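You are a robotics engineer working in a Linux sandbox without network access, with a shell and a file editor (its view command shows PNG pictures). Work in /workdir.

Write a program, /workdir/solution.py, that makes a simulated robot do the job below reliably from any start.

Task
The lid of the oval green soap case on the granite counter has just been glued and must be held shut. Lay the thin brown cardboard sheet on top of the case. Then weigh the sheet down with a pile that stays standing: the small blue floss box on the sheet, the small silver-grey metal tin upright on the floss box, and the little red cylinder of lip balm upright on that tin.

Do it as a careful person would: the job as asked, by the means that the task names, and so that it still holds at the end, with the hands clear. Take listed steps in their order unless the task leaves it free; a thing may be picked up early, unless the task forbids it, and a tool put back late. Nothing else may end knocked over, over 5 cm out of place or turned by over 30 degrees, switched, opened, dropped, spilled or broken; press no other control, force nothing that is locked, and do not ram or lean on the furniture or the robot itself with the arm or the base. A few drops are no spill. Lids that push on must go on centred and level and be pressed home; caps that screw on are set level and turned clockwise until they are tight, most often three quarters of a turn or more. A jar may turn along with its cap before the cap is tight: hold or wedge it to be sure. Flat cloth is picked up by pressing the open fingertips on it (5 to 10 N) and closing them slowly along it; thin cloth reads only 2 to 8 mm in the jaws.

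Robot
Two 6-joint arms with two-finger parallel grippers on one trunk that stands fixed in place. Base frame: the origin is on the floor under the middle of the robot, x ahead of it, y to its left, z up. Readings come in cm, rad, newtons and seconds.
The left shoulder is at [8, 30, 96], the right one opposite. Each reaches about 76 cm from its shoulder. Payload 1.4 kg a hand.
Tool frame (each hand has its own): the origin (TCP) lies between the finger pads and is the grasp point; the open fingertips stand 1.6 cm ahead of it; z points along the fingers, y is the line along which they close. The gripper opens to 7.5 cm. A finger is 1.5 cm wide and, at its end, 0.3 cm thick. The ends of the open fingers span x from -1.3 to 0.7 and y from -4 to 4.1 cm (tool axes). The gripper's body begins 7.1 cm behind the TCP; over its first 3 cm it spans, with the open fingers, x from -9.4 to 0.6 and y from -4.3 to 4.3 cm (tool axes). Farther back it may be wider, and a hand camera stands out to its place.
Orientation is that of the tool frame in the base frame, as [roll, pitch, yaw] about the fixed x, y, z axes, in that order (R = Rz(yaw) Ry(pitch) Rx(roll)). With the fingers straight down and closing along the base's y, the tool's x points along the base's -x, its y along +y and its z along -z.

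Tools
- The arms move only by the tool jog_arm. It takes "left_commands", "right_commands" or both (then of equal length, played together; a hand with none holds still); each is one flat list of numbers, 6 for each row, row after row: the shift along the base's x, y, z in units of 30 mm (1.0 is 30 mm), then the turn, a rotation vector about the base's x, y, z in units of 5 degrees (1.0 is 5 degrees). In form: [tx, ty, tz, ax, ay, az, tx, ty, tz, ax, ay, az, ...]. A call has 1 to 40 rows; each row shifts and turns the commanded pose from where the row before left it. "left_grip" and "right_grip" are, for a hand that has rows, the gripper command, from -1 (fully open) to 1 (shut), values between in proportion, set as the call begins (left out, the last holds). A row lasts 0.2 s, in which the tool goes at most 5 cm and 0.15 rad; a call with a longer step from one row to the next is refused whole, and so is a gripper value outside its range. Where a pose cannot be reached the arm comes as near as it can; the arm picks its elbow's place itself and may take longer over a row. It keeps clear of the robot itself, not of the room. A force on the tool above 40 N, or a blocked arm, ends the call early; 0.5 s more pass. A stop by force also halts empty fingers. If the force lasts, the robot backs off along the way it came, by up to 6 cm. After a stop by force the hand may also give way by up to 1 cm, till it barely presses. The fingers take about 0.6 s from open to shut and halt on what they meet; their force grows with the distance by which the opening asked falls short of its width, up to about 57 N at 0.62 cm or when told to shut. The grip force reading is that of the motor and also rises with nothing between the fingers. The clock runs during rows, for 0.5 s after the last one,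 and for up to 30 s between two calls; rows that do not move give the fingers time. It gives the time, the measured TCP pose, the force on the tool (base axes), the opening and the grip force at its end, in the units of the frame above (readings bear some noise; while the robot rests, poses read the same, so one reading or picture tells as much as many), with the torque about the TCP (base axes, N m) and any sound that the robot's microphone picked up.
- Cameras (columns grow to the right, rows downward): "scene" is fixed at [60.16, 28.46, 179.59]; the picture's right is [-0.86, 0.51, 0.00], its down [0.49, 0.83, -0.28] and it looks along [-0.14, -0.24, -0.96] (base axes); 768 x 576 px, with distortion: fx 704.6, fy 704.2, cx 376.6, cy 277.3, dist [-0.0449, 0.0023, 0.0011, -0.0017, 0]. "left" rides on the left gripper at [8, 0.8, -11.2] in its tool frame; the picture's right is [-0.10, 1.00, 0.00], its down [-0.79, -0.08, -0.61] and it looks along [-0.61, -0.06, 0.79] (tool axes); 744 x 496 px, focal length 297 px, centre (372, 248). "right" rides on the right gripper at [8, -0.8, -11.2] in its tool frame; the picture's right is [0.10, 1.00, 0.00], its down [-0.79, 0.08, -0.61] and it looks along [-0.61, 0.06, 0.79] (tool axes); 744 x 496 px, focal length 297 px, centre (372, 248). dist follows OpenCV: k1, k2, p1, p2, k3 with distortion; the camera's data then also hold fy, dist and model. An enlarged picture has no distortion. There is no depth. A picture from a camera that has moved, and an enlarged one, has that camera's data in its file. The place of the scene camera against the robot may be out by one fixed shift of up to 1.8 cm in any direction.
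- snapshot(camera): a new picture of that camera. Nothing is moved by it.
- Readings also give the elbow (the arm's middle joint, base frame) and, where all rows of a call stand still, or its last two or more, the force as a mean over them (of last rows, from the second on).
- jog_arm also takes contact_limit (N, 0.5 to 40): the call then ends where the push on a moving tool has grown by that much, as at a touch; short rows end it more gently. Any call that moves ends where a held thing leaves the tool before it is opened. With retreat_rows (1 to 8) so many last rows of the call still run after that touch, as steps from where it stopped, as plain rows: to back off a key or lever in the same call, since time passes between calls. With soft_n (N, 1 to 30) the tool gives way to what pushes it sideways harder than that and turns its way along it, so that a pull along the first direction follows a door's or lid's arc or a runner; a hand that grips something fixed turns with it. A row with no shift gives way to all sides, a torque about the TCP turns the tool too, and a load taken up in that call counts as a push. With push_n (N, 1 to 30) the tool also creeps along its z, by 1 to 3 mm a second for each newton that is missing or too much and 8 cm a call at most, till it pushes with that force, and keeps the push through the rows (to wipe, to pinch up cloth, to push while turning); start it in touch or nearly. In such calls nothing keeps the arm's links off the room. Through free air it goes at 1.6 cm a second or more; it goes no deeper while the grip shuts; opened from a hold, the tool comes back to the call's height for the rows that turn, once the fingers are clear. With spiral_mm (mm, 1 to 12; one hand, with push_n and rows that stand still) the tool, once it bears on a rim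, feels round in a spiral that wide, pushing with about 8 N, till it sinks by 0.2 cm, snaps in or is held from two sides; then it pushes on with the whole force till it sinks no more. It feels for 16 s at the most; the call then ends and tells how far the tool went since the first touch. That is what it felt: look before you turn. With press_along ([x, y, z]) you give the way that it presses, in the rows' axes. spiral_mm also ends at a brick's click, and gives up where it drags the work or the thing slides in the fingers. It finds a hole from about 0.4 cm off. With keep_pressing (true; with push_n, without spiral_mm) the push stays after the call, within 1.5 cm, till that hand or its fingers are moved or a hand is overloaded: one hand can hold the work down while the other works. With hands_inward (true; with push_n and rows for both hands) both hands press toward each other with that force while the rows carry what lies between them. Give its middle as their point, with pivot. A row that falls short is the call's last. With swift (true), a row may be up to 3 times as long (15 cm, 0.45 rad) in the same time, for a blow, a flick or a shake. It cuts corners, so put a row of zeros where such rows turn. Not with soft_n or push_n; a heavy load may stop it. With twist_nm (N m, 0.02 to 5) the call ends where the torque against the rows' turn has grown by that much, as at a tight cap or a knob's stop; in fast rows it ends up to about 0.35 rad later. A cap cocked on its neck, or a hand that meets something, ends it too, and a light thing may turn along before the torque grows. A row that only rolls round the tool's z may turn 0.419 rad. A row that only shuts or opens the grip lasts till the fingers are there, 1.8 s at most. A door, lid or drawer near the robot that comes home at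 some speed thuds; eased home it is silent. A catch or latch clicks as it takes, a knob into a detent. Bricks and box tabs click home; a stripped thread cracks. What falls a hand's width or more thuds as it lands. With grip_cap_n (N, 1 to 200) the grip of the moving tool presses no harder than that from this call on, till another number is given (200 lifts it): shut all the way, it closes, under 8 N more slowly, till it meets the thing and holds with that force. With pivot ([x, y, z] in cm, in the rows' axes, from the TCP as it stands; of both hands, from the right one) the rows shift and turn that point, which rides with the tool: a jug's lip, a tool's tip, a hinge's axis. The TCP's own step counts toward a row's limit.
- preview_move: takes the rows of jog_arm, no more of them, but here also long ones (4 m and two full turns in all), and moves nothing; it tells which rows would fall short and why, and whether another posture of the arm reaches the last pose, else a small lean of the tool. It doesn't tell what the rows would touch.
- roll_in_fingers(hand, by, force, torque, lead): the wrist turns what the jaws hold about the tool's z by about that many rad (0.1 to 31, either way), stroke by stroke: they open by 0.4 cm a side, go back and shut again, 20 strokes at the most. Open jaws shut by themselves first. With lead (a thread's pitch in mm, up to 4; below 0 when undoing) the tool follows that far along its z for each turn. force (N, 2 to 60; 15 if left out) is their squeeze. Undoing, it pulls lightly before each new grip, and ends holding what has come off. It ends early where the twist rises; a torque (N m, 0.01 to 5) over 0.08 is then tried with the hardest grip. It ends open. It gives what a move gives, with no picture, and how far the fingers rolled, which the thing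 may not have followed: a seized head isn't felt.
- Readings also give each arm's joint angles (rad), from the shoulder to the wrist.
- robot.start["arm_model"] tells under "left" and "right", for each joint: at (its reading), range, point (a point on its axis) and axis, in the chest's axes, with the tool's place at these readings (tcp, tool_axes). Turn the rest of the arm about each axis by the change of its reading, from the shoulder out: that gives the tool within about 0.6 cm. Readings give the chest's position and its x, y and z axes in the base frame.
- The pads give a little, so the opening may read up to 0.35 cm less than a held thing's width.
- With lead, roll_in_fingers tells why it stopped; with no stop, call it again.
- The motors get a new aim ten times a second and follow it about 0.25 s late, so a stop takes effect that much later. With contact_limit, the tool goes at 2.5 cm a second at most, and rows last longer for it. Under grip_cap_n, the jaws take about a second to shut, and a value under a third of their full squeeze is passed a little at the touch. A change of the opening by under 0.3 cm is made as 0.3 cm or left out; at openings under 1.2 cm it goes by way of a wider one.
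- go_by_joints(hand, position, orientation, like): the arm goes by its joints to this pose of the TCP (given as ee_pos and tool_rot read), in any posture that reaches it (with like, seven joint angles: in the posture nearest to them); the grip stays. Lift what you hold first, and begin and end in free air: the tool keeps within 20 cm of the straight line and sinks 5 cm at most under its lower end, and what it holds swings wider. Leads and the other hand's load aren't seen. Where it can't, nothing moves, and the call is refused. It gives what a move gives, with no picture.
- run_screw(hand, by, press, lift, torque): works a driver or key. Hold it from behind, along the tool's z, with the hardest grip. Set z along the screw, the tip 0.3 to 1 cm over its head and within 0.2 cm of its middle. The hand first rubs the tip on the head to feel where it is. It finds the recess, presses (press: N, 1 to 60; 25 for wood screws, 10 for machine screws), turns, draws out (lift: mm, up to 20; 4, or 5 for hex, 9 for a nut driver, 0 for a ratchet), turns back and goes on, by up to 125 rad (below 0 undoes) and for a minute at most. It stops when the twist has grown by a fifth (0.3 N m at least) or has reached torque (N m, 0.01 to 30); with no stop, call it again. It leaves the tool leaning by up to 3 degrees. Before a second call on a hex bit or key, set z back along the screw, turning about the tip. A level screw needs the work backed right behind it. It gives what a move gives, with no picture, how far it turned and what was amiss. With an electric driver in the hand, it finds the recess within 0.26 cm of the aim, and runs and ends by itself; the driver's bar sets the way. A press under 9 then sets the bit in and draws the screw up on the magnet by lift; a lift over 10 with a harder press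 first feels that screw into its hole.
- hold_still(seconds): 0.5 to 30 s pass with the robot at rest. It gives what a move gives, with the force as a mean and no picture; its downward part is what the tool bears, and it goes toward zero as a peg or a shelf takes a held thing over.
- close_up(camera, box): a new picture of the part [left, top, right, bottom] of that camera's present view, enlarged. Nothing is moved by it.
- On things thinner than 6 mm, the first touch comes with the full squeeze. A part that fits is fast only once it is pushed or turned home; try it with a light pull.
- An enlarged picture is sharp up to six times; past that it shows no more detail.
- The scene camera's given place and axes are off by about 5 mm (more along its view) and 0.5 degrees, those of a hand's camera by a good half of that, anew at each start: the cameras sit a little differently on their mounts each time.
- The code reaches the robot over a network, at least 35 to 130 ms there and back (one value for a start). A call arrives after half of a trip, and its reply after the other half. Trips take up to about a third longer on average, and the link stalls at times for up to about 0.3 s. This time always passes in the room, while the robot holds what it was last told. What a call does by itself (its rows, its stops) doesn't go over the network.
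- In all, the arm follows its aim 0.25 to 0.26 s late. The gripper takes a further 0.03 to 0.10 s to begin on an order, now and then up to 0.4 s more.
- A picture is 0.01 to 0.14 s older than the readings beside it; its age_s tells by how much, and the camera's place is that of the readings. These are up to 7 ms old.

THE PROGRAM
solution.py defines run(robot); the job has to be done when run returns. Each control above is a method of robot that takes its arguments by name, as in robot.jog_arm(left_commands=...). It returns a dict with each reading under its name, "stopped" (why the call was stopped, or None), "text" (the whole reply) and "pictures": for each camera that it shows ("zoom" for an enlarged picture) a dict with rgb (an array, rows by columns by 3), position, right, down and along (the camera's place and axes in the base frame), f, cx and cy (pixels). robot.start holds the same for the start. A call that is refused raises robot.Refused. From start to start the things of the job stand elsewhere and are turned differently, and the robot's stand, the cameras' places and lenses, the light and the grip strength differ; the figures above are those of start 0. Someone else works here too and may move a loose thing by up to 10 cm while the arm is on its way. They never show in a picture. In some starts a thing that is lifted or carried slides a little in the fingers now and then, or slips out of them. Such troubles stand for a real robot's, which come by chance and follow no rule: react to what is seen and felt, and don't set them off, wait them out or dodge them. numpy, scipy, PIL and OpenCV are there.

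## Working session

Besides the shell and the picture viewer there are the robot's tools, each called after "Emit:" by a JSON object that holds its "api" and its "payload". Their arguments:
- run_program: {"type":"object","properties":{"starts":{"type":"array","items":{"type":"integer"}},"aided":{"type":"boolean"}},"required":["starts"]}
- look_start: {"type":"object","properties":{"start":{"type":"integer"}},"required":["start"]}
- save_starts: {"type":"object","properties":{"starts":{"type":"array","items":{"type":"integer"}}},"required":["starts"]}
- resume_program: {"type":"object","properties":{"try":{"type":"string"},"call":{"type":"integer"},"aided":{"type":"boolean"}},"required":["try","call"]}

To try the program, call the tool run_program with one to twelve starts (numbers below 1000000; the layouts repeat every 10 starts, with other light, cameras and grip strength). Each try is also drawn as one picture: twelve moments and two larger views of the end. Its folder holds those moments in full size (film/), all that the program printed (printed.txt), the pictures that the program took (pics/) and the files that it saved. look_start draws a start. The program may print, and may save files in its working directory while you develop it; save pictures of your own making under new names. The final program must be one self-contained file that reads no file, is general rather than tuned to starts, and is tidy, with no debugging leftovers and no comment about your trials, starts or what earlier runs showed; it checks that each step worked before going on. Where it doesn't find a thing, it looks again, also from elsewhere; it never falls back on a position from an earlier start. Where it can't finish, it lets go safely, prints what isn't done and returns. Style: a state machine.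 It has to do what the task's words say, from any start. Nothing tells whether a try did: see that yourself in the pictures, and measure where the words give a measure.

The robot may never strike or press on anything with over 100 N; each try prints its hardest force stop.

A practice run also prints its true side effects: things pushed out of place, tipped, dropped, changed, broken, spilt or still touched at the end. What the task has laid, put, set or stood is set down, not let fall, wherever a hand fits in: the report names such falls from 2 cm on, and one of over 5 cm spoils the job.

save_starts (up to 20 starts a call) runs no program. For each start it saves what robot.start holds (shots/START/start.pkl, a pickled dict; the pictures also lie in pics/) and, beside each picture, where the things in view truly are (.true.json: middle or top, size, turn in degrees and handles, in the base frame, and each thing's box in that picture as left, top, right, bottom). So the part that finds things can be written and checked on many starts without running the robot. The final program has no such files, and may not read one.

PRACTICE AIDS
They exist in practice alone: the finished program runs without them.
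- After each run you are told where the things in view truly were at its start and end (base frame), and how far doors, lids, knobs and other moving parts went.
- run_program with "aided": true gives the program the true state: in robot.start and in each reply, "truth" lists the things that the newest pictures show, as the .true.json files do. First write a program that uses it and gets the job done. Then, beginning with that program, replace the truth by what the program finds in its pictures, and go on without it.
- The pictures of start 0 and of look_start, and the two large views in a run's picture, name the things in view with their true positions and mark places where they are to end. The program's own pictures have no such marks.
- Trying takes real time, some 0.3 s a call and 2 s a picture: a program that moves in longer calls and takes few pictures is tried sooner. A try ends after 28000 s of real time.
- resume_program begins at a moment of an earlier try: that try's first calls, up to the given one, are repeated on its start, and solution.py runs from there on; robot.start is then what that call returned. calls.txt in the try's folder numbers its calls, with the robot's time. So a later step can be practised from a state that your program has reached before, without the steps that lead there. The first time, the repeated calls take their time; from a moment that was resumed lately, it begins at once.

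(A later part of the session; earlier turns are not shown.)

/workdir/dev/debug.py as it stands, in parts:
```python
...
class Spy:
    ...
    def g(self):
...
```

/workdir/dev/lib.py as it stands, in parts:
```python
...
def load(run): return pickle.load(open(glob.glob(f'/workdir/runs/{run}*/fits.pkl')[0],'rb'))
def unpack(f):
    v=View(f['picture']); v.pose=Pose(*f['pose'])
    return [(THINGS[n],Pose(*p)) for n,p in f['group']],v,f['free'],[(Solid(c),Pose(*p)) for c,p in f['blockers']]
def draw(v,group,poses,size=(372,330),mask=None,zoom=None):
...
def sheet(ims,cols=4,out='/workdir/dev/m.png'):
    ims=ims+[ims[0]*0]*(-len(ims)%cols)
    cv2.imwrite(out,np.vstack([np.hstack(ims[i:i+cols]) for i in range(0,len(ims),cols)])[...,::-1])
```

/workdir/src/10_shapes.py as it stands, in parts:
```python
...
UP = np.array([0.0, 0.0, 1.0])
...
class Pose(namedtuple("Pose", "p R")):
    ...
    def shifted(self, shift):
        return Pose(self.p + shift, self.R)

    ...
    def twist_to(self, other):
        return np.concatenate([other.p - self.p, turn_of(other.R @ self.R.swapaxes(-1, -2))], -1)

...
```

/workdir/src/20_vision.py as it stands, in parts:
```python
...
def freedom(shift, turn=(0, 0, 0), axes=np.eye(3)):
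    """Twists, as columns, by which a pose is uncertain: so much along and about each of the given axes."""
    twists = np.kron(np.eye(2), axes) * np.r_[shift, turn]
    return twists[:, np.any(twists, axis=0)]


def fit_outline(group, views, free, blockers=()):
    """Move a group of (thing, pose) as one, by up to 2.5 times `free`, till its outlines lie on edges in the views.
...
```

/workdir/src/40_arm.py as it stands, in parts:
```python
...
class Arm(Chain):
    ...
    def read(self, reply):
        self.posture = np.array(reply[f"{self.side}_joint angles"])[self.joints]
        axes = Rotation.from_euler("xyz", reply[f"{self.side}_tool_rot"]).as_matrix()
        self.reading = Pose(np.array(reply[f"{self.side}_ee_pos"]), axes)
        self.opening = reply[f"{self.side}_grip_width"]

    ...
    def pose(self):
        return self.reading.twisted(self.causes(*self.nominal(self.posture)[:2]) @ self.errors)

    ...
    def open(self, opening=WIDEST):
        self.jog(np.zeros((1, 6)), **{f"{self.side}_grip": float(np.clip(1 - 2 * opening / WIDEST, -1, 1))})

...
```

```bash
cd /workdir && cat src/60_job.py; cat dev/debug.py; cat dev/lg.sh; cat dev/show.py; cat dev/lib.py; cat build.sh
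```

```text
# ---------------------------------------------------------------- the scene camera

class Overhead:
    """The scene camera: whole pictures, close-ups, and the search for things in them."""

    def __init__(self, robot, arms):
        self.robot, self.arms = robot, arms
        self.whole = View(robot.start["pictures"]["scene"])

    def look(self):
        self.whole = View(self.robot.snapshot(camera="scene")["pictures"]["scene"])
        return self.whole

    def zoom(self, low, high):
        """A close-up that takes in the pixels from `low` to `high`."""
        size = np.array(self.whole.size)
        box = size * np.clip(np.max((high - low + 16) / size), 1 / 6, 1)
        corner = np.clip((low + high - box) / 2, 0, size - box)
        return View(self.robot.close_up(camera="scene", box=np.r_[corner, corner + box].astype(int).tolist())
                    ["pictures"]["zoom"])

    def close_up(self, thing, pose):
        pixels = self.whole.project(pose(thing.solid.corners))
        return self.zoom(pixels.min(0) - 10, pixels.max(0) + 10)

    def blockers(self, room, without):
        return room.solids(without) + [part for arm in self.arms for part in arm.bulk() + arm.held()]

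    def fit(self, view, room, thing, pose, rise=0.0):
        """Fit a thing that rests level at about `pose`."""
        free = freedom((0.5, 0.5, rise), (0, 0, 0.1 * (thing.period > 0 or pose.tilt > 1)))
        return fit_outline([(thing, pose)], [view], free, self.blockers(room, [thing]))

    def search(self, room, thing, rise=0.0):
        """The pose of a thing on the counter, or None."""
        fits = [self.fit(self.whole, room, thing, guess)
                for guess in candidates(self.whole, thing, room.counter.spots(), ORIGIN, thing.period)]
        for rough in sorted(fits, key=lambda fit: -contrast(self.whole, thing, fit.pose) - fit.edge):
            fit = self.fit(self.close_up(thing, rough.pose), room, thing, rough.pose, rise)
            if fit.good:
                return fit.pose
        return None

    def map_room(self):
        """Map the counter from close-ups. Its height follows from how large the sheet looks."""
        room = Room(Counter([self.look()], COUNTER_HEIGHT, (28, -25), (100, 70)))
        sheet = self.search(room, SHEET, rise=1.5)
        if sheet is None:
            raise Trouble("the cardboard sheet is not to be seen")
        rough = room.counter
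        xs, ys = combinations((rough.front, rough.front + 40), (rough.right, rough.left))
        pixels = self.whole.project(np.c_[xs, ys, np.full(4, rough.z)])
        low, high = np.maximum(pixels.min(0), 0), np.minimum(pixels.max(0), self.whole.size)
        half = (high - low) / 2
        tiles = [self.zoom(low + half * k, low + half * k + half) for k in np.array([(0, 0), (0, 1), (1, 0), (1, 1)])]
        room = Room(Counter([self.whole] + tiles, sheet.p[2], (rough.front - 10, rough.right - 10), (100, 70)))
        room.poses[SHEET] = sheet
        room.counter.fit_edges(self.whole, room.poses.items())
        return room


# ---------------------------------------------------------------- the job

COUNTER_HEIGHT = 86.0
SQUEEZE = 16.0


class State(Enum):
    PREPARE = auto()
    SURVEY = auto()
    PLAN = auto()
    REACH = auto()
    GRASP = auto()
    CARRY = auto()
    ALIGN = auto()
    SET_DOWN = auto()
    RELEASE = auto()
    RECOVER = auto()
    DONE = auto()
    GIVE_UP = auto()


class Job:
    """The state machine. Each state is the method of that name, which returns the next state or raises Trouble."""

    def __init__(self, robot):
        self.robot = robot
        self.arms = [Arm(robot, side) for side in ("left", "right")]
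        self.overhead = Overhead(robot, self.arms)
        self.room = self.task = None
        self.stacked, self.setbacks, self.detours = 1, 0, 0

    def run(self):
        state = State.PREPARE
        while state not in (State.DONE, State.GIVE_UP):
            try:
                state = getattr(self, state.name.lower())()
            except (Trouble, self.robot.Refused) as trouble:
                print(f"{state.name}: {trouble}")
                self.setbacks += 1
                state = State.RECOVER if self.setbacks < 4 else State.GIVE_UP
        if state is State.GIVE_UP:
            print("Not done:", ", ".join(thing.name for thing in PILE[self.stacked:]))

    # ---- helpers

    def travel(self, arm, goal, exact=True):
        """Bring the tool through free air to a pose, or, if that need not be exact, as near as it comes."""
        postures, slack = arm.solve(goal.at(None), arm.facing(goal.at(None)))
        if exact and slack[0] < 0:
            raise Trouble(f"the {arm.side} arm can't reach there")
        arm.follow(route(arm, self.room, postures[0]), 1.5 if arm.load else 2.5)

    def rest_posture(self, arm):
        rest = aimed([arm.shoulder * [1, 1, 0] + (18, 0, COUNTER_HEIGHT + 16)], [0.0], 30 * DEG)
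        return arm.solve(rest, arm.facing(rest))[0][0]

    def parked(self, arm):
        return np.abs(arm.posture - self.rest_posture(arm)).max() < 0.2

    def park(self, arm):
        if not self.parked(arm):
            arm.follow(route(arm, self.room, self.rest_posture(arm)), 2.5)

    def look(self, arm):
        """A picture from a hand, whose true pose is learnt from it where it shows the granite."""
        view = arm.look()
        arm.locate(view, self.room.counter, self.room.solids())
        return view

    def lookouts(self, arm):
        """Postures, high over the counter's front, from which a hand's camera sees much of the granite."""
        counter, side = self.room.counter, np.sign(arm.shoulder[1])
        xs, ys, swings, pitches, rolls = combinations((-6, 0, 6), (4, 12, 20, 30, 40), (-20, 0, 20), (35, 55),
                                                      (-40, 0, 40, 90 * side))
        places = np.c_[counter.front + xs, counter.right + ys, np.full(len(xs), counter.z + 17)]
        tools = aimed(places, heading(places - arm.shoulder) + swings * DEG, pitches * DEG, rolls * DEG)
        postures, slack = arm.solve(tools, arm.facing(tools))
        clear = self.room.clearance(tools, arm.skin(WIDEST)).min(1)
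        granite = counter.grid(25)[counter.granite[::25, ::25] > 0]
        seen = (tools @ arm.mount).inverse()(granite)
        x, y, depth = np.moveaxis(seen, -1, 0)
        shown = ((np.abs(x) < 1.1 * depth) & (-y < 0.75 * depth) & (y < 0.1 * depth) & (depth < 45)).sum(1)
        return postures[(slack > 0.15) & (clear > 4.5) & (shown > 50)]

    def calibrate(self, arm):
        """Look at the granite from wherever the hand's true pose is least known, till it is known everywhere."""
        postures = self.lookouts(arm)
        for _ in range(9):
            doubts = arm.doubt(postures)
            if doubts.max() < 0.42:
                return
            level_roll = np.abs(postures[:, 5]) < 0.5
            k = np.argmax(doubts + 10 * level_roll * (doubts > 2))
            arm.follow(route(arm, self.room, postures[k], wanted=4.5), 2.5)
            self.look(arm)
            postures = np.delete(postures, k, 0)
        if np.median(arm.doubt(postures)) > 0.6:
            raise Trouble(f"the {arm.side} hand can't tell where it is")

    def sight(self, arm, view, things, spread):
        """Fit a group of resting things in a hand's view; the fit is that of the first."""
        group = [(thing, self.room.poses[thing]) for thing in things]
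        free = freedom((spread, spread, 0.2), (0, 0, 0.03 * (len(things) == 1 and things[0].period > 0)))
        return fit_outline(group, [view], free, self.room.solids(things) + arm.jaws() + arm.held())

    def watch(self, arm):
        """A hand's view, after making sure by it and by the scene camera that nothing has been moved."""
        view, scene = self.look(arm), self.overhead.look()
        for thing, pose in self.room.poses.items():
            fits = self.sight(arm, view, [thing], 0.4), self.overhead.fit(scene, self.room, thing, pose)
            if any(fit.gone for fit in fits) and not any(fit.good for fit in fits):
                raise Trouble(f"the {thing.name} is no longer where it was")
        return view

    def check_load(self, arm, view):
        """Make sure that the hand still holds its load, and see how it sits in the fingers."""
        thing, seat = arm.load
        if arm.opening < 0.5 * min(thing.size) - 0.1:
            arm.load = None
            raise Trouble(f"the {thing.name} is not in the fingers")
        tool = arm.pose
        if thing is SHEET:
            view = self.overhead.close_up(thing, tool @ seat)
            blockers = [part for other in self.arms for part in other.bulk()]
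            free = freedom((0.5, 0, 0.5), (0, 0.05, 0), tool.R)
        else:
            blockers = arm.jaws() + self.room.solids()
            free = freedom((0.35, 0.07, 0.35), (0.005, 0.06, 0.005), tool.R)
        fit = fit_outline([(thing, tool @ seat)], [view], free, blockers)
        if fit.good:
            arm.load = thing, tool.inverse() @ fit.pose

    def find_things(self):
        self.overhead.look()
        while self.stacked > 1:
            top = PILE[self.stacked - 1]
            fit = self.overhead.fit(self.overhead.close_up(top, self.room.poses[top]), self.room, top, self.room.poses[top])
            if fit.good:
                self.room.poses[top] = fit.pose
                break
            self.stacked -= 1
        loose = PILE[self.stacked if self.stacked > 1 else 0:]
        for thing in loose:
            self.room.poses.pop(thing, None)
        for thing in loose:
            pose = self.overhead.search(self.room, thing)
            if pose is None:
                raise Trouble(f"the {thing.name} is not to be seen")
            self.room.poses[thing] = pose

    def pile_top(self):
        """Where the foot of the next thing belongs: the floss box over the case's middle, the rest on their support."""
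        support = PILE[self.stacked - 1]
        middle = self.room.poses[CASE if support is SHEET else support].p
        return np.r_[middle[:2], self.room.poses[support].p[2] + support.size[2]]

    # ---- states

    def prepare(self):
        for arm in self.arms:
            arm.slide(np.array([-3, 0, 9.5, 0, -10 * DEG, 0]), 2.0)
            arm.follow(np.array([arm.posture, self.rest_posture(arm)]), 2.5)
            arm.find_fingers()
        self.room = self.overhead.map_room()
        self.find_things()
        self.room.counter.note_clutter(self.overhead.whole, self.room.poses.items())
        for arm in self.arms:
            self.calibrate(arm)
            self.park(arm)
        return State.SURVEY

    def survey(self):
        for arm in self.arms:
            self.park(arm)
        self.find_things()
        return State.DONE if self.stacked == len(PILE) else State.PLAN

    def plan(self):
        thing = PILE[self.stacked]
        movable = PILE[self.stacked:] if thing is not SHEET and self.detours < 3 else ()
        self.task = plan_step(self.arms, self.room, thing, self.pile_top(), movable)
        if self.task is None:
            raise Trouble(f"no hand can bring the {thing.name} to the pile")
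        return State.REACH

    def reach(self):
        """Come before the thing with open fingers, and aim them by the hand's camera."""
        arm, thing = self.task.arm, self.task.thing
        arm.open(opening_for(thing))
        high = backed(self.task.pick)
        self.travel(arm, high.shifted(UP * max(0, self.room.counter.z + 11 - high.p[2])), exact=False)
        self.aim(arm, thing, 0.4)
        self.travel(arm, backed(self.task.pick))
        self.aim(arm, thing, 0.4)
        arm.settle(backed(self.task.pick, 0.55), 0.2)
        self.aim(arm, thing, 0.3)
        arm.settle(self.task.pick)
        return State.GRASP

    def aim(self, arm, thing, spread):
        fit = self.sight(arm, self.watch(arm), [thing], spread)
        if fit.good and thing is not SHEET:
            self.task = self.task._replace(pick=fit.pose @ self.room.poses[thing].inverse() @ self.task.pick)
            self.room.poses[thing] = fit.pose

    def grasp(self):
        arm, thing = self.task.arm, self.task.thing
        self.aim(arm, thing, 0.2)
        arm.settle(self.task.pick)
        arm.shut(SQUEEZE)
        pose = self.room.poses.pop(thing)
        self.origin = pose.p
        seat = self.task.hold.inverse() if thing is SHEET else arm.pose.inverse() @ pose
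        arm.load = thing, seat
        arm.slide(np.r_[lift_off(arm, self.room), 0, 0, 0])
        self.check_load(arm, self.look(arm))
        return State.CARRY

    def carry(self):
        arm, thing = self.task.arm, self.task.thing
        merit, place = best_place(arm, self.room, thing, self.task.spot, arm.load[1].inverse())
        if merit == -np.inf:
            raise Trouble(f"the {thing.name} sits askew in the fingers")
        self.task = self.task._replace(place=place, hold=arm.load[1].inverse())
        self.travel(arm, place.shifted((HOVER + 0.5) * UP))
        return State.ALIGN

    def on_pile(self):
        return self.task.spot[2] > self.room.counter.z + 1

    def target(self, arm):
        """The tool pose, by a new look at the load and the pile, at which the load just rests on its spot."""
        view, task = self.watch(arm), self.task
        self.check_load(arm, view)
        goal = task.place @ task.hold.inverse()
        if self.on_pile() and task.thing is not SHEET:
            pile = PILE[self.stacked - 1::-1]
            fit = self.sight(arm, view, pile, 0.3)
            if fit.good:
                goal = goal.shifted(fit.pose.p - self.room.poses[pile[0]].p)
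        return goal @ arm.load[1].inverse()

    def align(self):
        arm = self.task.arm
        for height in (HOVER, 1.2, 1.0, 1.0):
            self.goal = self.target(arm)
            miss = arm.pose.twist_to(self.goal)
            if np.hypot(*miss[:2]) < 0.2 and np.hypot(*miss[3:5]) < 1.5 * DEG and miss[2] > -1.6:
                break
            arm.settle(self.goal.shifted(height * UP))
        return State.SET_DOWN

    def set_down(self):
        arm = self.task.arm
        for _ in range(8):
            twist = arm.pose.twist_to(self.goal)
            if twist[2] > -0.05:
                break
            twist[2] = max(twist[2], -0.6) - 0.03
            arm.slide(twist * [1, 1, 1, 0.5, 0.5, 0.5], 0.3)
        self.target(arm)
        return State.RELEASE

    def release(self):
        arm, thing = self.task.arm, self.task.thing
        rest = standing(self.task.spot, heading((arm.pose @ arm.load[1]).R[:, 0]))
        arm.open(arm.opening + 0.8)
        arm.open(opening_for(thing))
        arm.load, self.room.poses[thing] = None, rest
        arm.slide(arm.pose.twist_to(backed(arm.pose)))
        self.stacked += self.on_pile()
        self.detours += not self.on_pile()
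        self.look(arm)
        return State.SURVEY

    def recover(self):
        """Back away from whatever went wrong; a load that is still held goes back to where it was taken from."""
        for arm in self.arms:
            if arm.load and arm.opening < 0.5 * min(arm.load[0].size) - 0.1:
                arm.load = None
            if arm.load:
                self.task = self.task._replace(spot=self.origin)
                return State.CARRY
            if not self.parked(arm):
                arm.slide(arm.pose.twist_to(backed(arm.pose, 0.7).shifted(2 * UP)))
                arm.open()
        return State.SURVEY


def run(robot):
    Job(robot).run()


# ======== dev wrapper
import pickle, time, traceback
np.set_printoptions(precision=2, suppress=True, linewidth=200)
LOG, FITS, STATE = [], [], {'truth': None, 'state': '', 'n': 0}
def say(*a):
    LOG.append(' '.join(str(x) for x in a))
_vinit = View.__init__
def vinit(self, picture):
    _vinit(self, picture); self.picture = picture; self.truth = STATE['truth']; self.call = STATE['n']
View.__init__ = vinit
_fit = fit_outline
def fit_outline(group, views, free, blockers=()):
    f = _fit(group, views, free, blockers)
    v = views[0]; kind = 'hand' if v.size[0] == 744 else 'zoom' if v.K[0, 0] > 900 else 'scene'
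    tw = group[0][1].twist_to(f.pose)
    if kind != 'scene' or f.gone and STATE['state'] not in ('prepare', 'survey'):
        say(f"   fit#{len(FITS)} {kind} {group[0][0].name}x{len(group)} d{tw[:3]} r{np.degrees(tw[3:]).round(1)} e{f.edge:.2f} c{f.colour:.2f} v{f.visible:.2f}{'' if f.good else ' GONE' if f.gone else ' BAD'}")
    FITS.append(dict(state=STATE['state'], kind=kind, picture=v.picture, pose=tuple(v.pose), group=[(t.name, tuple(p)) for t, p in group], free=free,
                     blockers=[(s.corners, tuple(p)) for s, p in blockers], fit=(tuple(f.pose), *f[1:]), truth=v.truth))
    return f
_locate = Arm.locate
def locate(self, view, counter, blockers):
    before, d = self.pose, self.doubt(self.posture)
    ok = _locate(self, view, counter, blockers)
    tw = before.twist_to(self.pose)
    say(f"   locate {self.side} {'ok' if ok else '--'} doubt {d:.2f} d{tw[:3]} r{np.degrees(tw[3:]).round(1)}")
    return ok
Arm.locate = locate
_slide = Arm.slide
def slide(self, twist, step=0.6):
    before = self.pose
    _slide(self, twist, step)
    got = before.twist_to(self.pose)
    say(f"     slide {twist[:3]} {np.degrees(twist[3:]).round(1)} got {got[:3]} {np.degrees(got[3:]).round(1)}")
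Arm.slide = slide
class Spy:
    def __init__(self, robot):
        self.robot, self.start, self.Refused = robot, robot.start, robot.Refused
        STATE['truth'] = robot.start.get('truth')
    def __getattr__(self, name):
        def call(**k):
            r = getattr(self.robot, name)(**k); STATE['n'] += 1
            if r.get('truth') is not None: STATE['truth'] = r['truth']
            if r.get('clock'): STATE['clock'] = r['clock']
            for word in ('out of reach', 'thud', 'sound', 'heard'):
                if word in r.get('text', ''): say('   !!', STATE['n'], [l for l in r['text'].split('\n') if word in l][0][:200]); break
            if r.get('stopped'): say('   !! stopped', r['stopped'])
            return r
        return call
def wrap(name):
    f = getattr(Job, name)
    def g(self):
        STATE['state'] = name; say(f"{name.upper()} call {STATE['n']} t={STATE.get('clock', 0):.0f}")
        try:
            out = f(self)
        except Trouble as t:
            say('  TROUBLE', t); raise
        t = self.task
        if name == 'plan': say(f"  {t.thing.name} {t.arm.side} merit {t.merit:.2f} hold {t.hold.p} yaw {np.degrees(heading(t.pick.R[:, 2])):.0f}>{np.degrees(heading(t.place.R[:, 2])):.0f} pitch {180 - np.degrees(t.pick.tilt):.0f} spot {t.spot}")
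        if name == 'grasp': say(f"  opening {t.arm.opening}")
        return out
    setattr(Job, name, g)
for s in State:
    if hasattr(Job, s.name.lower()): wrap(s.name.lower())
def run(robot):
    t0 = time.time(); job = None
    try:
        job = Job(Spy(robot)); job.run()
    except Exception:
        print(traceback.format_exc()[-700:])
    open('log.txt', 'w').write('\n'.join(LOG) + '\n')
    pickle.dump(FITS, open('fits.pkl', 'wb'))
    if job.room: pickle.dump({k: v for k, v in vars(job.room.counter).items() if k not in ('slab', 'corner')}, open('counter.pkl', 'wb'))
    print(f"stacked {job.stacked} setbacks {job.setbacks} detours {job.detours} calls {STATE['n']} real {time.time() - t0:.0f}s")
#!/bin/sh
# usage: lg.sh run-prefix from-regex [exclude-regex]
sed -n "/$2/,\$p" /workdir/runs/$1*/log.txt | grep -v "${3:-XXXX}" | sed 's/\([ \[-]\)0\./\1./g; s/\([ecv]\)0\./\1./g; s/  */ /g; s/cardboard //; s/soap //; s/lip //; s/ box//; s/\[ /[/g; s/ \]/]/g' | cut -c1-140
exec(open('/workdir/dev/lib.py').read())
ims=[]
for a in sys.argv[1:]:
    run,ks=a.split(':'); F=load(run)
    for k in ks.split(','):
        f=F[int(k.rstrip('mf'))]; g,v,free,bl=unpack(f)
        im=draw(v,g,[g[0][1],Pose(*f['fit'][0])],mask=patches(v,*g[0])[0][1] if 'm' in k else None,zoom=.6 if 'f' in k else None); cv2.putText(im,f'{run}:{k}',(3,14),0,.45,(255,255,255)); ims.append(im)
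sheet(ims)
import sys,pickle,time,json,glob
exec(''.join(open(f).read() for f in sorted(glob.glob('/workdir/src/[0-9]*.py'))))
np.set_printoptions(precision=2,suppress=True,linewidth=190)
THINGS={t.name:t for t in PILE}
def load(run): return pickle.load(open(glob.glob(f'/workdir/runs/{run}*/fits.pkl')[0],'rb'))
def unpack(f):
    v=View(f['picture']); v.pose=Pose(*f['pose'])
    return [(THINGS[n],Pose(*p)) for n,p in f['group']],v,f['free'],[(Solid(c),Pose(*p)) for c,p in f['blockers']]
def draw(v,group,poses,size=(372,330),mask=None,zoom=None):
    im=v.rgb.copy() if mask is None else np.dstack([(v.colour(mask)*255).astype(np.uint8)]*3)
    c=v.project(group[0][1](group[0][0].solid.corners)); mid=(c.min(0)+c.max(0))/2; k=zoom or min(3,.62*min(size)/np.ptp(c,axis=0).max())
    sg=-1 if v.size[0]==744 else 1
    M=np.array([[sg*k,0,size[0]/2-sg*k*mid[0]],[0,sg*k,size[1]/2-sg*k*mid[1]]]); im=cv2.warpAffine(im,M,size)
    for pose,col in zip(poses,((255,255,0),(255,0,255))):
        for th,p in group:
            for so,_ in patches(v,th,p):
                for u in v.project(outline(v,so,pose@group[0][1].inverse()@p,60)[0]): cv2.circle(im,tuple(np.rint(M@np.r_[u,1]).astype(int)),1,col,-1)
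    return im
def sheet(ims,cols=4,out='/workdir/dev/m.png'):
    ims=ims+[ims[0]*0]*(-len(ims)%cols)
    cv2.imwrite(out,np.vstack([np.hstack(ims[i:i+cols]) for i in range(0,len(ims),cols)])[...,::-1])
#!/bin/sh
cd /workdir && cat src/[0-9]*.py > solution.py
[ "$1" = dev ] && cat dev/debug.py >> solution.py
python3 -m py_compile solution.py && wc -l solution.py
```

```bash
cd /workdir && python3 dev/show.py 011_start8:188,198,208,228,188m,198m,188f,228f && dev/lg.sh 011_start8 "floss box left\|floss box right" | head -120
```

```text
 floss left merit -.47 hold [. . 2.3] yaw -21>-25 pitch 50 spot [61.2 4.43 88.57]
REACH call 93 t=147
 locate left ok doubt .26 d[.06 .03 -.01] r[-.1 . -.]
 fit#135 hand casex1 d[-.04 .05 -.06] r[. . .4] e.49 c.95 v.51
 fit#137 hand sheetx1 d[.04 .04 -.] r[. . .6] e.99 c.97 v1.00
 fit#139 hand flossx1 d[-.07 -.01 .02] r[. . .] e.92 c.69 v1.00
 fit#141 hand tinx1 d[.05 -.09 .07] r[. . .] e.62 c.98 v1.00
 fit#143 hand balmx1 d[-.17 .09 .05] r[. . .] e.92 c1.00 v1.00
 fit#145 hand flossx1 d[-.07 -.01 .02] r[. . .] e.92 c.69 v1.00
 locate left ok doubt .20 d[.08 .07 -.03] r[-. -. .]
 fit#146 hand casex1 d[.03 -.18 .01] r[. . 1.5] e.83 c.87 v.79
 fit#148 hand sheetx1 d[-.25 .09 .06] r[. . -.2] e.94 c.85 v1.00
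 fit#150 hand flossx1 d[.11 -.16 -.] r[. . -.1] e.89 c.77 v1.00
 fit#152 hand tinx1 d[-.16 -.22 .02] r[. . .] e.66 c.99 v.84
 fit#154 hand balmx1 d[.01 -.24 -.04] r[. . .] e.96 c.97 v.81
 fit#156 hand flossx1 d[.11 -.16 -.] r[. . -.1] e.89 c.77 v1.00
 slide [2.18 -1.05 -1.68] [-.1 .1 .2] got [2.17 -.96 -1.79] [.2 .1 .1]
 locate left ok doubt .16 d[.02 .04 -.03] r[. -. .]
 fit#157 hand casex1 d[-.1 -.22 .05] r[. . 1.] e.80 c.85 v.93
 fit#159 hand sheetx1 d[-.19 -.09 .08] r[. . -1.2] e.94 c.78 v1.00
 fit#161 hand flossx1 d[.03 .01 .04] r[. . .3] e.89 c.83 v1.00
 fit#163 hand tinx1 d[-.04 -.24 .02] r[. . .] e.67 c.99 v.76
 fit#165 hand balmx1 d[-.04 -.16 .04] r[. . .] e.87 c.97 v.62
 fit#167 hand flossx1 d[.03 .01 .04] r[. . .3] e.89 c.83 v1.00
 slide [2.68 -1.19 -2.28] [-.4 -.1 .3] got [2.71 -1.16 -2.27] [-.4 -.2 .5]
GRASP call 104 t=164
 locate left ok doubt .14 d[.01 .02 -.01] r[-. . .]
 fit#168 hand casex1 d[.05 -.51 -.02] r[. . .1] e.46 c.88 v.97
 fit#170 hand sheetx1 d[.12 -.02 .09] r[. . .7] e.76 c.63 v.84
 fit#172 hand flossx1 d[-.08 .09 .01] r[. . .1] e.74 c.95 v1.00
 fit#174 hand tinx1 d[-.1 -.2 .01] r[. . .] e.73 c.97 v.54
 fit#176 hand balmx1 d[-.09 -.07 .03] r[. . .] e.95 c.97 v.44
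 fit#178 hand flossx1 d[-.08 .09 .01] r[. . .] e.73 c.95 v1.00
 slide [-.2 .02 .04] [-. .1 -.3] got [-.36 .09 -.08] [-.2 .6 -.2]
 slide [.16 -.07 .12] [.2 -.5 -.1] got [.3 -.04 .15] [.2 -.8 -.2]
 slide [. . 2.] [. . .] got [-.19 -.03 1.37] [-.2 .8 .1]
 locate left ok doubt .11 d[. -.01 -.02] r[-. . -.]
 fit#179 hand flossx1 d[-.11 .08 .05] r[. -.1 -.1] e.89 c.95 v1.00
 opening 6.17
CARRY call 111 t=172
ALIGN call 112 t=180
 locate left ok doubt .18 d[-. .01 -.03] r[. . -.]
 fit#180 hand casex1 d[. . .] r[. . .] e.00 c.00 v.00 BAD
 fit#182 hand sheetx1 d[-.01 -.11 .06] r[. . .] e.78 c.51 v.78
 fit#184 hand tinx1 d[. . .] r[. . .] e.00 c.00 v.00 BAD
 fit#186 hand balmx1 d[. . .] r[. . .] e.00 c.00 v.00 BAD
 fit#188 hand flossx1 d[.36 -.14 .12] r[.3 .7 -.] e.21 c.20 v1.00 GONE
 fit#189 hand sheetx2 d[-.06 -.06 .06] r[. . .] e.82 c.51 v.79
 slide [-.02 -.35 -.45] [-.1 -.2 -.3] got [.1 -.27 -.31] [-.2 -.8 -.3]
 locate left -- doubt .15 d[. . .] r[. . .]
 fit#190 hand casex1 d[. . .] r[. . .] e.00 c.00 v.00 BAD
 fit#192 hand sheetx1 d[.03 -.17 .13] r[. . -.2] e.62 c.52 v.79
 fit#194 hand tinx1 d[. . .] r[. . .] e.00 c.00 v.00 BAD
 fit#196 hand balmx1 d[. . .] r[. . .] e.00 c.00 v.00 BAD
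 fit#198 hand flossx1 d[.34 -.14 .73] r[1.6 3.4 -.] e.23 c.08 v1.00 GONE
 fit#199 hand sheetx2 d[-.02 -.12 .13] r[. . .] e.63 c.53 v.79
 slide [-.17 -.13 -.8] [.1 .5 -.2] got [.11 -.34 -.1] [-.6 -.8 -.2]
 slide [-.27 .21 -.7] [.7 1.4 .] got [.14 .26 -.02] [.2 .2 .3]
 slide [-.42 -.05 -.67] [.5 1.1 -.2] got [.02 -.22 -.07] [-.3 -.2 -.2]
 slide [-.43 .17 -.61] [.8 1.3 .] got [-.12 -.02 -.03] [.1 .2 .1]
 slide [-.31 .19 -.58] [.7 1.2 -.1] got [-.11 .19 .02] [.1 .2 .]
 slide [-.2 -. -.6] [.6 1. -.1] got [-.24 -.04 .05] [.5 .8 -.3]
 locate left -- doubt .15 d[. . .] r[. . .]
 fit#200 hand casex1 d[. . .] r[. . .] e.00 c.00 v.00 BAD
 fit#202 hand sheetx1 d[-.02 -.02 .13] r[. . .2] e.56 c.51 v.78
 fit#204 hand tinx1 d[. . .] r[. . .] e.00 c.00 v.00 BAD
 fit#206 hand balmx1 d[. . .] r[. . .] e.00 c.00 v.00 BAD
 fit#208 hand flossx1 d[.4 -.15 .88] r[2. 4.1 -.] e.28 c.06 v1.00 GONE
 fit#209 hand sheetx2 d[-.16 .13 .12] r[. . .] e.63 c.52 v.76
 slide [-.23 .24 -.8] [.1 .2 .1] got [.27 .05 .11] [-1. -1.7 -.]
 slide [-.5 .19 -.92] [1.1 1.9 .1] got [-.17 -.02 -.04] [.2 .5 .1]
 slide [-.34 .21 -.88] [.9 1.4 -.] got [-. .02 -.07] [.1 .1 -.]
 slide [-.33 .18 -.81] [.8 1.3 .] got [-.07 .05 -.03] [. .2 -.]
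 slide [-.26 .13 -.78] [.7 1.1 .] got [-.06 .01 -.02] [. -.1 -.1]
 slide [-.2 .13 -.76] [.7 1.2 .1] got [-.32 .14 .07] [.8 1.1 -.]
 locate left ok doubt .15 d[.01 -.06 .03] r[-. -. -.]
 fit#210 hand casex1 d[. . .] r[. . .] e.00 c.00 v.00 BAD
 fit#212 hand sheetx1 d[.04 .05 .09] r[. . .2] e.63 c.49 v.79
 fit#214 hand tinx1 d[. . .] r[. . .] e.00 c.00 v.00 BAD
 fit#216 hand balmx1 d[. . .] r[. . .] e.00 c.00 v.00 BAD
 fit#218 hand flossx1 d[-.16 .01 .96] r[1.8 3.7 .] e.23 c.07 v1.00 GONE
 fit#219 hand sheetx2 d[-.07 .16 .08] r[. . .] e.73 c.49 v.80
 slide [.09 .04 -.85] [-.1 . .] got [.42 -.19 .03] [-.9 -1.4 -.1]
 slide [-.33 .22 -.88] [.9 1.4 .1] got [.31 -.13 -.07] [-.5 -.9 .]
 slide [-.63 .36 -.8] [1.3 2.3 .1] got [-.39 .19 .08] [1. 1.4 -.2]
 slide [-.25 .17 -.88] [.4 .8 .3] got [.37 -.12 -.03] [-.7 -1.1 .3]
 slide [-.62 .29 -.85] [1. 1.9 -.1] got [-.01 -.02 -.05] [-.2 -.5 .]
 slide [-.6 .31 -.8] [1.3 2.4 -.1] got [-.5 .3 .07] [1. 2. .]
SET_DOWN call 139 t=215
 slide [-.1 . -.63] [.1 .2 -.] got [.49 -.33 -.02] [-.8 -1.8 -.1]
 slide [-.59 .34 -.63] [.5 1.1 -.] got [-.35 .27 .06] [-.2 -.3 -.]
 slide [-.24 .07 -.63] [.7 1.3 .] got [-.37 .04 .01] [.6 1.1 .]
 slide [.13 .03 -.63] [.4 .7 .] got [. .13 .03] [.4 .9 .1]
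 slide [.13 -.11 -.63] [.2 .3 -.] got [.48 -.34 -.01] [-.4 -.8 -.2]
 slide [-.35 .23 -.63] [.4 .7 .1] got [.24 .07 .04] [-.5 -1.1 .2]
 slide [-.59 .16 -.63] [.6 1.2 -.] got [-.22 -.09 -.] [-.1 -.2 -.2]
 slide [-.37 .25 -.63] [.7 1.3 .] got [-.06 .17 -.09] [.1 .2 .1]
 locate left -- doubt .14 d[. . .] r[. . .]
 fit#220 hand casex1 d[. . .] r[. . .] e.00 c.00 v.00 BAD
 fit#222 hand sheetx1 d[.16 .11 .03] r[. . .5] e.70 c.57 v.81
 fit#224 hand tinx1 d[. . .] r[. . .] e.00 c.00 v.00 BAD
 fit#226 hand balmx1 d[. . .] r[. . .] e.00 c.00 v.00 BAD
 fit#228 hand flossx1 d[.23 -.07 -.4] r[-.1 -.2 -.] e.16 c.44 v1.00 GONE
 fit#229 hand sheetx2 d[.17 .08 .02] r[. . .] e.54 c.58 v.81
RELEASE call 149 t=232
 !! 150 left hand out of reach, approached as far as the arm can: row 1 (row 1: the arm can't take that pose from this posture; short by .0 
 slide [-5.08 2.37 4.19] [. . .] got [-6.16 3.15 1.22] [.2 .8 .]
 locate left ok doubt .13 d[-.01 -.05 -.02] r[. . -.]
SURVEY call 153 t=239
RECOVER call 153 t=239
RECOVER call 153 t=239
RECOVER call 153 t=239
```

View /workdir/dev/m.png

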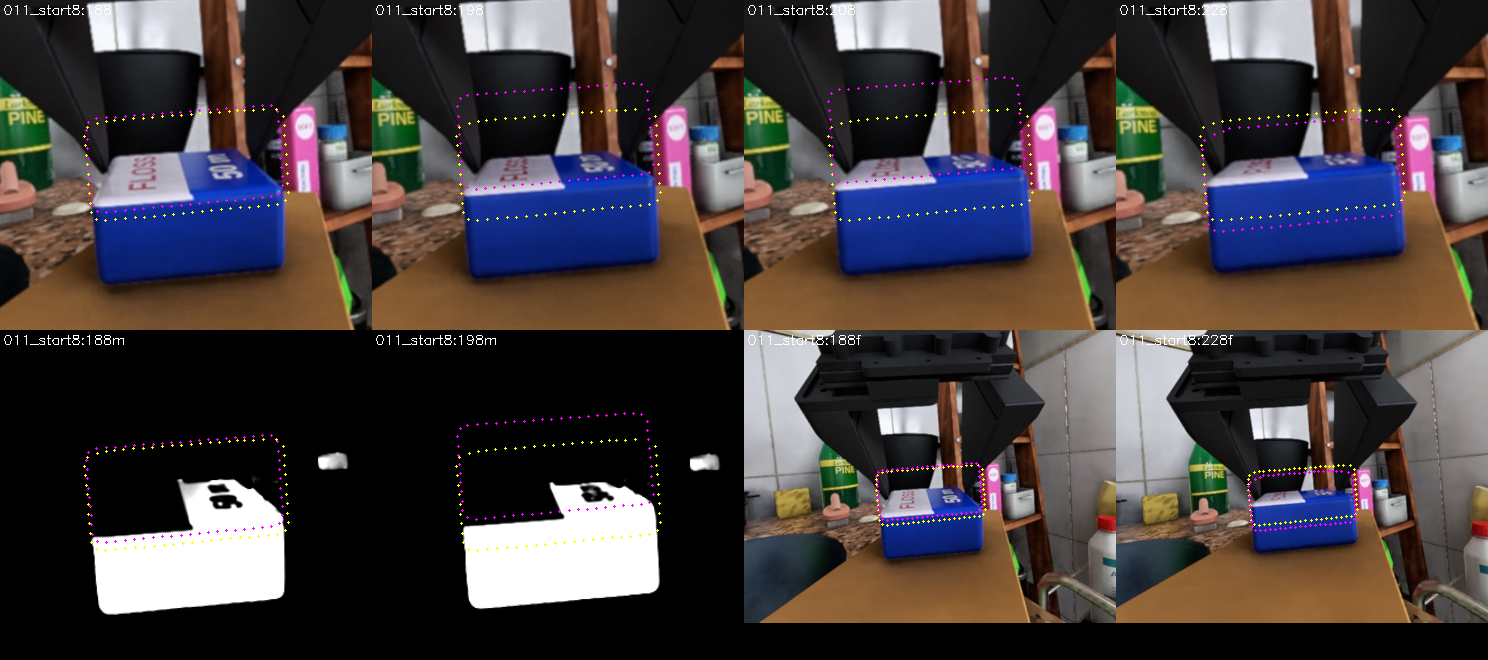

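```bash
cd /workdir && cat > dev/t20.py <<'E'
exec(open('/workdir/dev/lib.py').read())
F=load('011_start8'); ims=[]
for k in (179,188,198,228):
    f=F[k]; g,v,free,bl=unpack(f)
    th,p=g[0]
    axes=np.c_[free[:3,0]/np.linalg.norm(free[:3,0]),free[:3,1]/np.linalg.norm(free[:3,1]),free[:3,2]/np.linalg.norm(free[:3,2])]
    best=None
    for dz in (0,-1,-2):
        t=time.time()
        fit=fit_outline([(th,p.shifted(dz*UP))],[v],freedom((.4,.07,.4),(.005,.12,.005),axes),bl)
        tw=p.twist_to(fit.pose)
        print(k,dz,tw[:3],axes.T@tw[:3],np.degrees(axes.T@tw[3:]),'tilt',np.degrees(fit.pose.tilt).round(1),np.round(fit[1:],2),round(time.time()-t,2), fit.pose.p)
        if best is None or fit.edge+fit.colour>best.edge+best.colour: best=fit
    ims.append(draw(v,g,[p,best.pose]))
    print([ (t['name'],t.get('middle') or t.get('top'),t.get('turn')) for t in f['truth'] if 'floss' in t['name']] if f['truth'] else None)
sheet(ims)
E
python3 dev/t20.py; cat runs/011_start8*/printed.txt | head -20; ls runs/011_start8*/ runs/011_start8*/film
```

```text
179 0 [-0.11  0.08  0.05] [ 0.05  0.03 -0.13] [ 0.   -0.11  0.14] tilt 0.7 [0.88 0.95 1.  ] 0.04 [49.26 34.33 85.58]
179 -1 [-0.16  0.1  -0.  ] [ 0.12  0.04 -0.14] [-0.02  1.44  0.11] tilt 2.2 [0.77 0.96 1.  ] 0.03 [49.21 34.35 85.53]
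179 -2 [ 0.32 -0.09 -0.96] [0.52 0.04 0.88] [ -0.04 -13.51   0.05] tilt 12.7 [0.3  0.73 1.  ] 0.03 [49.69 34.16 84.57]
[('floss box', None, None)]
188 0 [ 0.33 -0.11 -0.31] [0.01 0.03 0.47] [ 0.02 -0.25 -0.  ] tilt 0.0 [0.14 0.3  1.  ] 0.03 [61.48  4.61 90.78]
188 -1 [ 0.51 -0.18 -2.05] [1.23 0.05 1.73] [-0.15 -5.64  0.37] tilt 5.4 [0.93 0.76 1.  ] 0.03 [61.65  4.54 89.03]
188 -2 [ 0.51 -0.18 -2.05] [1.23 0.05 1.73] [-0.14 -5.62  0.36] tilt 5.4 [0.92 0.76 1.  ] 0.03 [61.65  4.54 89.03]
[('floss box', None, None)]
198 0 [ 0.27 -0.08 -0.44] [0.17 0.04 0.49] [ 0.03  1.91 -0.01] tilt 1.4 [0.18 0.41 1.  ] 0.03 [61.63  4.35 90.26]
198 -1 [ 0.3  -0.08 -1.97] [1.33 0.04 1.49] [-0.11 -0.66  0.37] tilt 1.3 [0.89 0.81 1.  ] 0.03 [61.67  4.35 88.73]
198 -2 [ 0.3  -0.09 -1.98] [1.33 0.04 1.49] [-0.1  -0.64  0.36] tilt 1.2 [0.87 0.81 1.  ] 0.03 [61.67  4.35 88.73]
[('floss box', None, None)]
228 0 [ 0.22 -0.07 -0.42] [0.2  0.03 0.44] [ 0.02  0.6  -0.01] tilt 2.2 [0.16 0.45 1.  ] 0.03 [61.87  4.39 90.03]
228 -1 [ 0.18 -0.05 -1.85] [1.36 0.03 1.26] [-0.01  3.14  0.11] tilt 0.4 [0.92 0.87 1.  ] 0.03 [61.83  4.4  88.61]
228 -2 [ 0.09 -0.02 -2.25] [1.74 0.03 1.43] [ 0.03  5.86 -0.03] tilt 3.1 [0.55 0.94 0.92] 0.02 [61.74  4.44 88.21]
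[('floss box', None, None)]
SURVEY: row 1 steps farther than a row can; nothing moved
RECOVER: row 1 steps farther than a row can; nothing moved
RECOVER: row 1 steps farther than a row can; nothing moved
RECOVER: row 1 steps farther than a row can; nothing moved
Not done: tin, lip balm
stacked 3 setbacks 4 detours 0 calls 153 real 352s
runs/011_start8/:
calls.txt
counter.pkl
film
film.png
fits.pkl
log.txt
pics
printed.txt
solution.py

runs/011_start8/film:
00_0s.png
01_12s.png
02_47s.png
03_73s.png
04_92s.png
05_101s.png
06_123s.png
07_147s.png
08_157s.png
09_180s.png
10_204s.png
11_239s.png
```

View /workdir/dev/m.png

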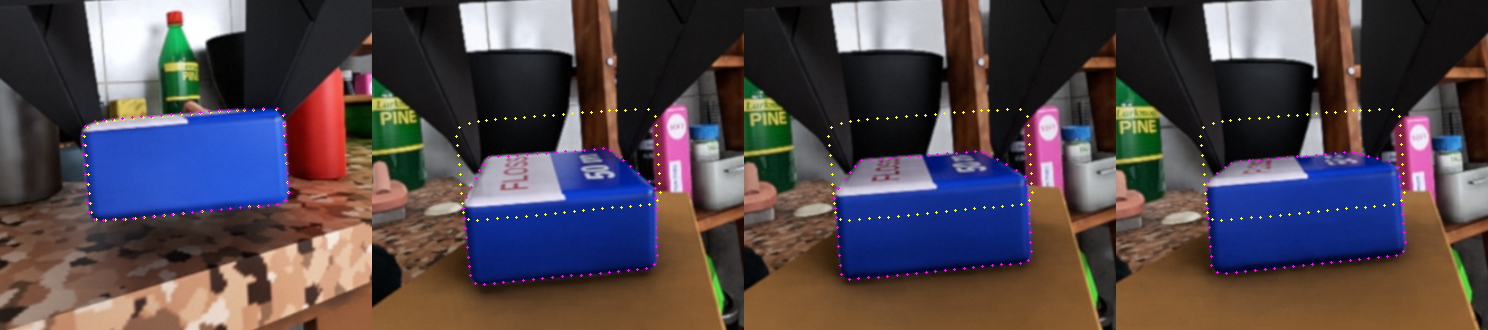

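```bash
cd /workdir && dev/lg.sh 011_start1 "PLAN" "slide\|locate\|hand" | tail -40; head -c 600 runs/011_start8/calls.txt; sed -n '128,132p' runs/011_start8/calls.txt | cut -c1-300
```

```text
 fit#216 zoom sheetx1 d[. . .] r[. . -.] e.80 c1.00 v1.00
 fit#220 zoom flossx1 d[-. .04 .] r[. . -.1] e.50 c.91 v1.00
 fit#224 zoom tinx1 d[.14 . .] r[. . .] e.55 c1.00 v1.00
 fit#226 zoom balmx1 d[-.08 .03 .] r[. . .] e.79 c1.00 v1.00
PLAN call 146 t=240
 floss left merit -1.14 hold [. . 2.3] yaw 94>-18 pitch 50 spot [65.58 10.82 88.99]
REACH call 146 t=240
GRASP call 162 t=264
 opening 6.16
CARRY call 170 t=274
ALIGN call 172 t=287
SET_DOWN call 188 t=301
RELEASE call 194 t=307
SURVEY call 198 t=313
 fit#322 zoom flossx1 d[-.28 .07 .] r[. . .] e.40 c.91 v1.00 BAD
 fit#323 zoom sheetx1 d[. . .] r[. . .] e.80 c.98 v.64
 fit#327 zoom flossx1 d[-.03 .02 .] r[. . 1.9] e.44 c.00 v.00 BAD
 fit#328 zoom flossx1 d[. . .] r[. . .] e.00 c.00 v.00 BAD
 fit#329 zoom flossx1 d[. . .] r[. . .] e.00 c.00 v.00 BAD
 TROUBLE the floss is not to be seen
RECOVER call 205 t=318
SURVEY call 205 t=318
 fit#330 zoom sheetx1 d[-. -. .] r[. . .] e.80 c.63 v1.00
 fit#334 zoom flossx1 d[-.06 -.11 .] r[. . 1.9] e.46 c.00 v.01 BAD
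 fit#335 zoom flossx1 d[. . .] r[. . .] e.00 c.00 v.00 BAD
 fit#336 zoom flossx1 d[. . .] r[. . .] e.00 c.00 v.00 BAD
 TROUBLE the floss is not to be seen
RECOVER call 210 t=318
SURVEY call 210 t=318
 fit#337 zoom sheetx1 d[. . .] r[. . -.] e.80 c.63 v1.00
 fit#341 zoom flossx1 d[-.03 -.03 .] r[. . 1.4] e.46 c.00 v.01 BAD
 fit#342 zoom flossx1 d[. . .] r[. . .] e.00 c.00 v.00 BAD
 fit#343 zoom flossx1 d[. . .] r[. . .] e.00 c.00 v.00 BAD
 TROUBLE the floss is not to be seen
RECOVER call 215 t=318
SURVEY call 215 t=318
 fit#344 zoom sheetx1 d[. . .] r[. . -.] e.80 c.63 v1.00
 fit#347 zoom flossx1 d[-.05 -.09 .] r[. . 2.] e.46 c.00 v.00 BAD
 fit#348 zoom flossx1 d[. . .] r[. . .] e.00 c.00 v.00 BAD
 TROUBLE the floss is not to be seen
1 2.6 s jog_arm
2 5.4 s jog_arm
3 5.5 s snapshot
4 8.2 s jog_arm
5 10.9 s jog_arm
6 11.0 s snapshot
7 11.2 s snapshot
8 11.8 s close_up
9 11.9 s close_up
10 12.0 s close_up
11 12.1 s close_up
12 12.1 s close_up
13 12.4 s snapshot
14 12.8 s close_up
15 13.1 s close_up
16 13.7 s close_up
17 13.9 s close_up
18 14.1 s close_up
19 19.3 s jog_arm
20 19.4 s snapshot
21 25.1 s jog_arm
22 25.1 s snapshot
23 32.5 s jog_arm
24 32.5 s snapshot
25 40.8 s jog_arm
26 40.9 s snapshot
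27 47.3 s jog_arm
28 53.8 s jog_arm
29 53.9 s snapshot
30 59.4 s jog_arm
31 59.4 s snapshot
32 66.7 s jog_arm
33 66.8 s snapsho128 198.0 s jog_arm
129 199.8 s jog_arm
130 201.6 s jog_arm
131 203.3 s jog_arm
132 203.4 s snapshot
```

```bash
cd /workdir && python3 dev/show.py 011_start1:322,322m,220,220m,224,224m,226,226m && python3 - <<'E'
import pickle,cv2,numpy as np
c=pickle.load(open('/workdir/runs/011_start1/counter.pkl','rb'))
g=np.clip(c['grey'],0,255).astype(np.uint8); im=cv2.cvtColor(g,cv2.COLOR_GRAY2BGR)
im[c['clutter']==0,2]=255; im[c['granite']>0,1]=np.minimum(255,im[c['granite']>0,1].astype(int)+50)
im=cv2.resize(im.transpose(1,0,2)[::-1,::-1],None,fx=.6,fy=.6,interpolation=cv2.INTER_AREA)
m=cv2.imread('/workdir/dev/m.png'); m=cv2.resize(m,None,fx=.75,fy=.75,interpolation=cv2.INTER_AREA)
h=max(m.shape[0],im.shape[0]); out=np.zeros((h,m.shape[1]+im.shape[1],3),np.uint8); out[:m.shape[0],:m.shape[1]]=m; out[:im.shape[0],m.shape[1]:]=im
cv2.imwrite('/workdir/dev/m.png',out)
E
```

```text
(no output)
```

View /workdir/dev/m.png

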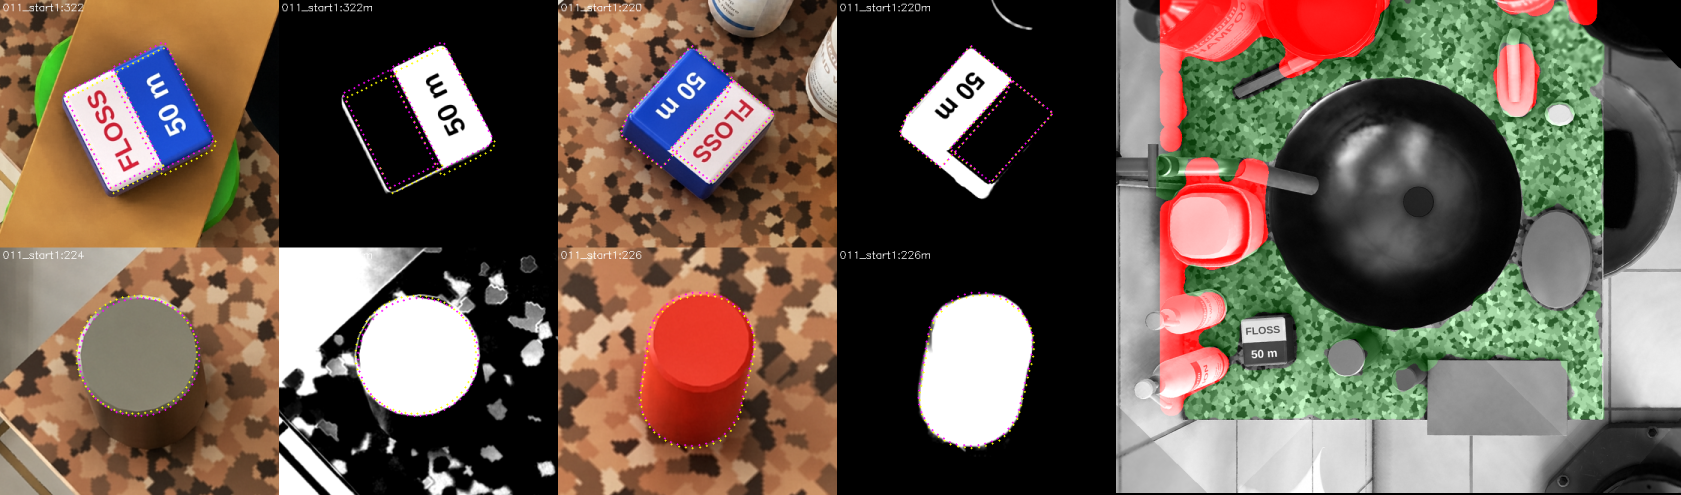

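```bash
cd /workdir && python3 - <<'E'
exec(open('/workdir/dev/lib.py').read())
ims=[]
for run in ('011_start1','011_start8'):
    F=load(run)
    for name in ('tin','lip balm'):
        c=[(np.linalg.norm(f['pose'][0]-f['group'][0][1][0]),k) for k,f in enumerate(F) if f['kind']=='hand' and f['group'][0][0]==name and f['fit'][3]>.9 and f['fit'][2]>.5]
        c.sort()
        for d,k in (c[0],c[min(len(c)-1,3)]):
            g,v,free,bl=unpack(F[k]); ims.append(draw(v,g,[],size=(300,330)))
sheet(ims)
E
```

```text
Traceback (most recent call last):
  File "<stdin>", line 8, in <module>
IndexError: list index out of range
```

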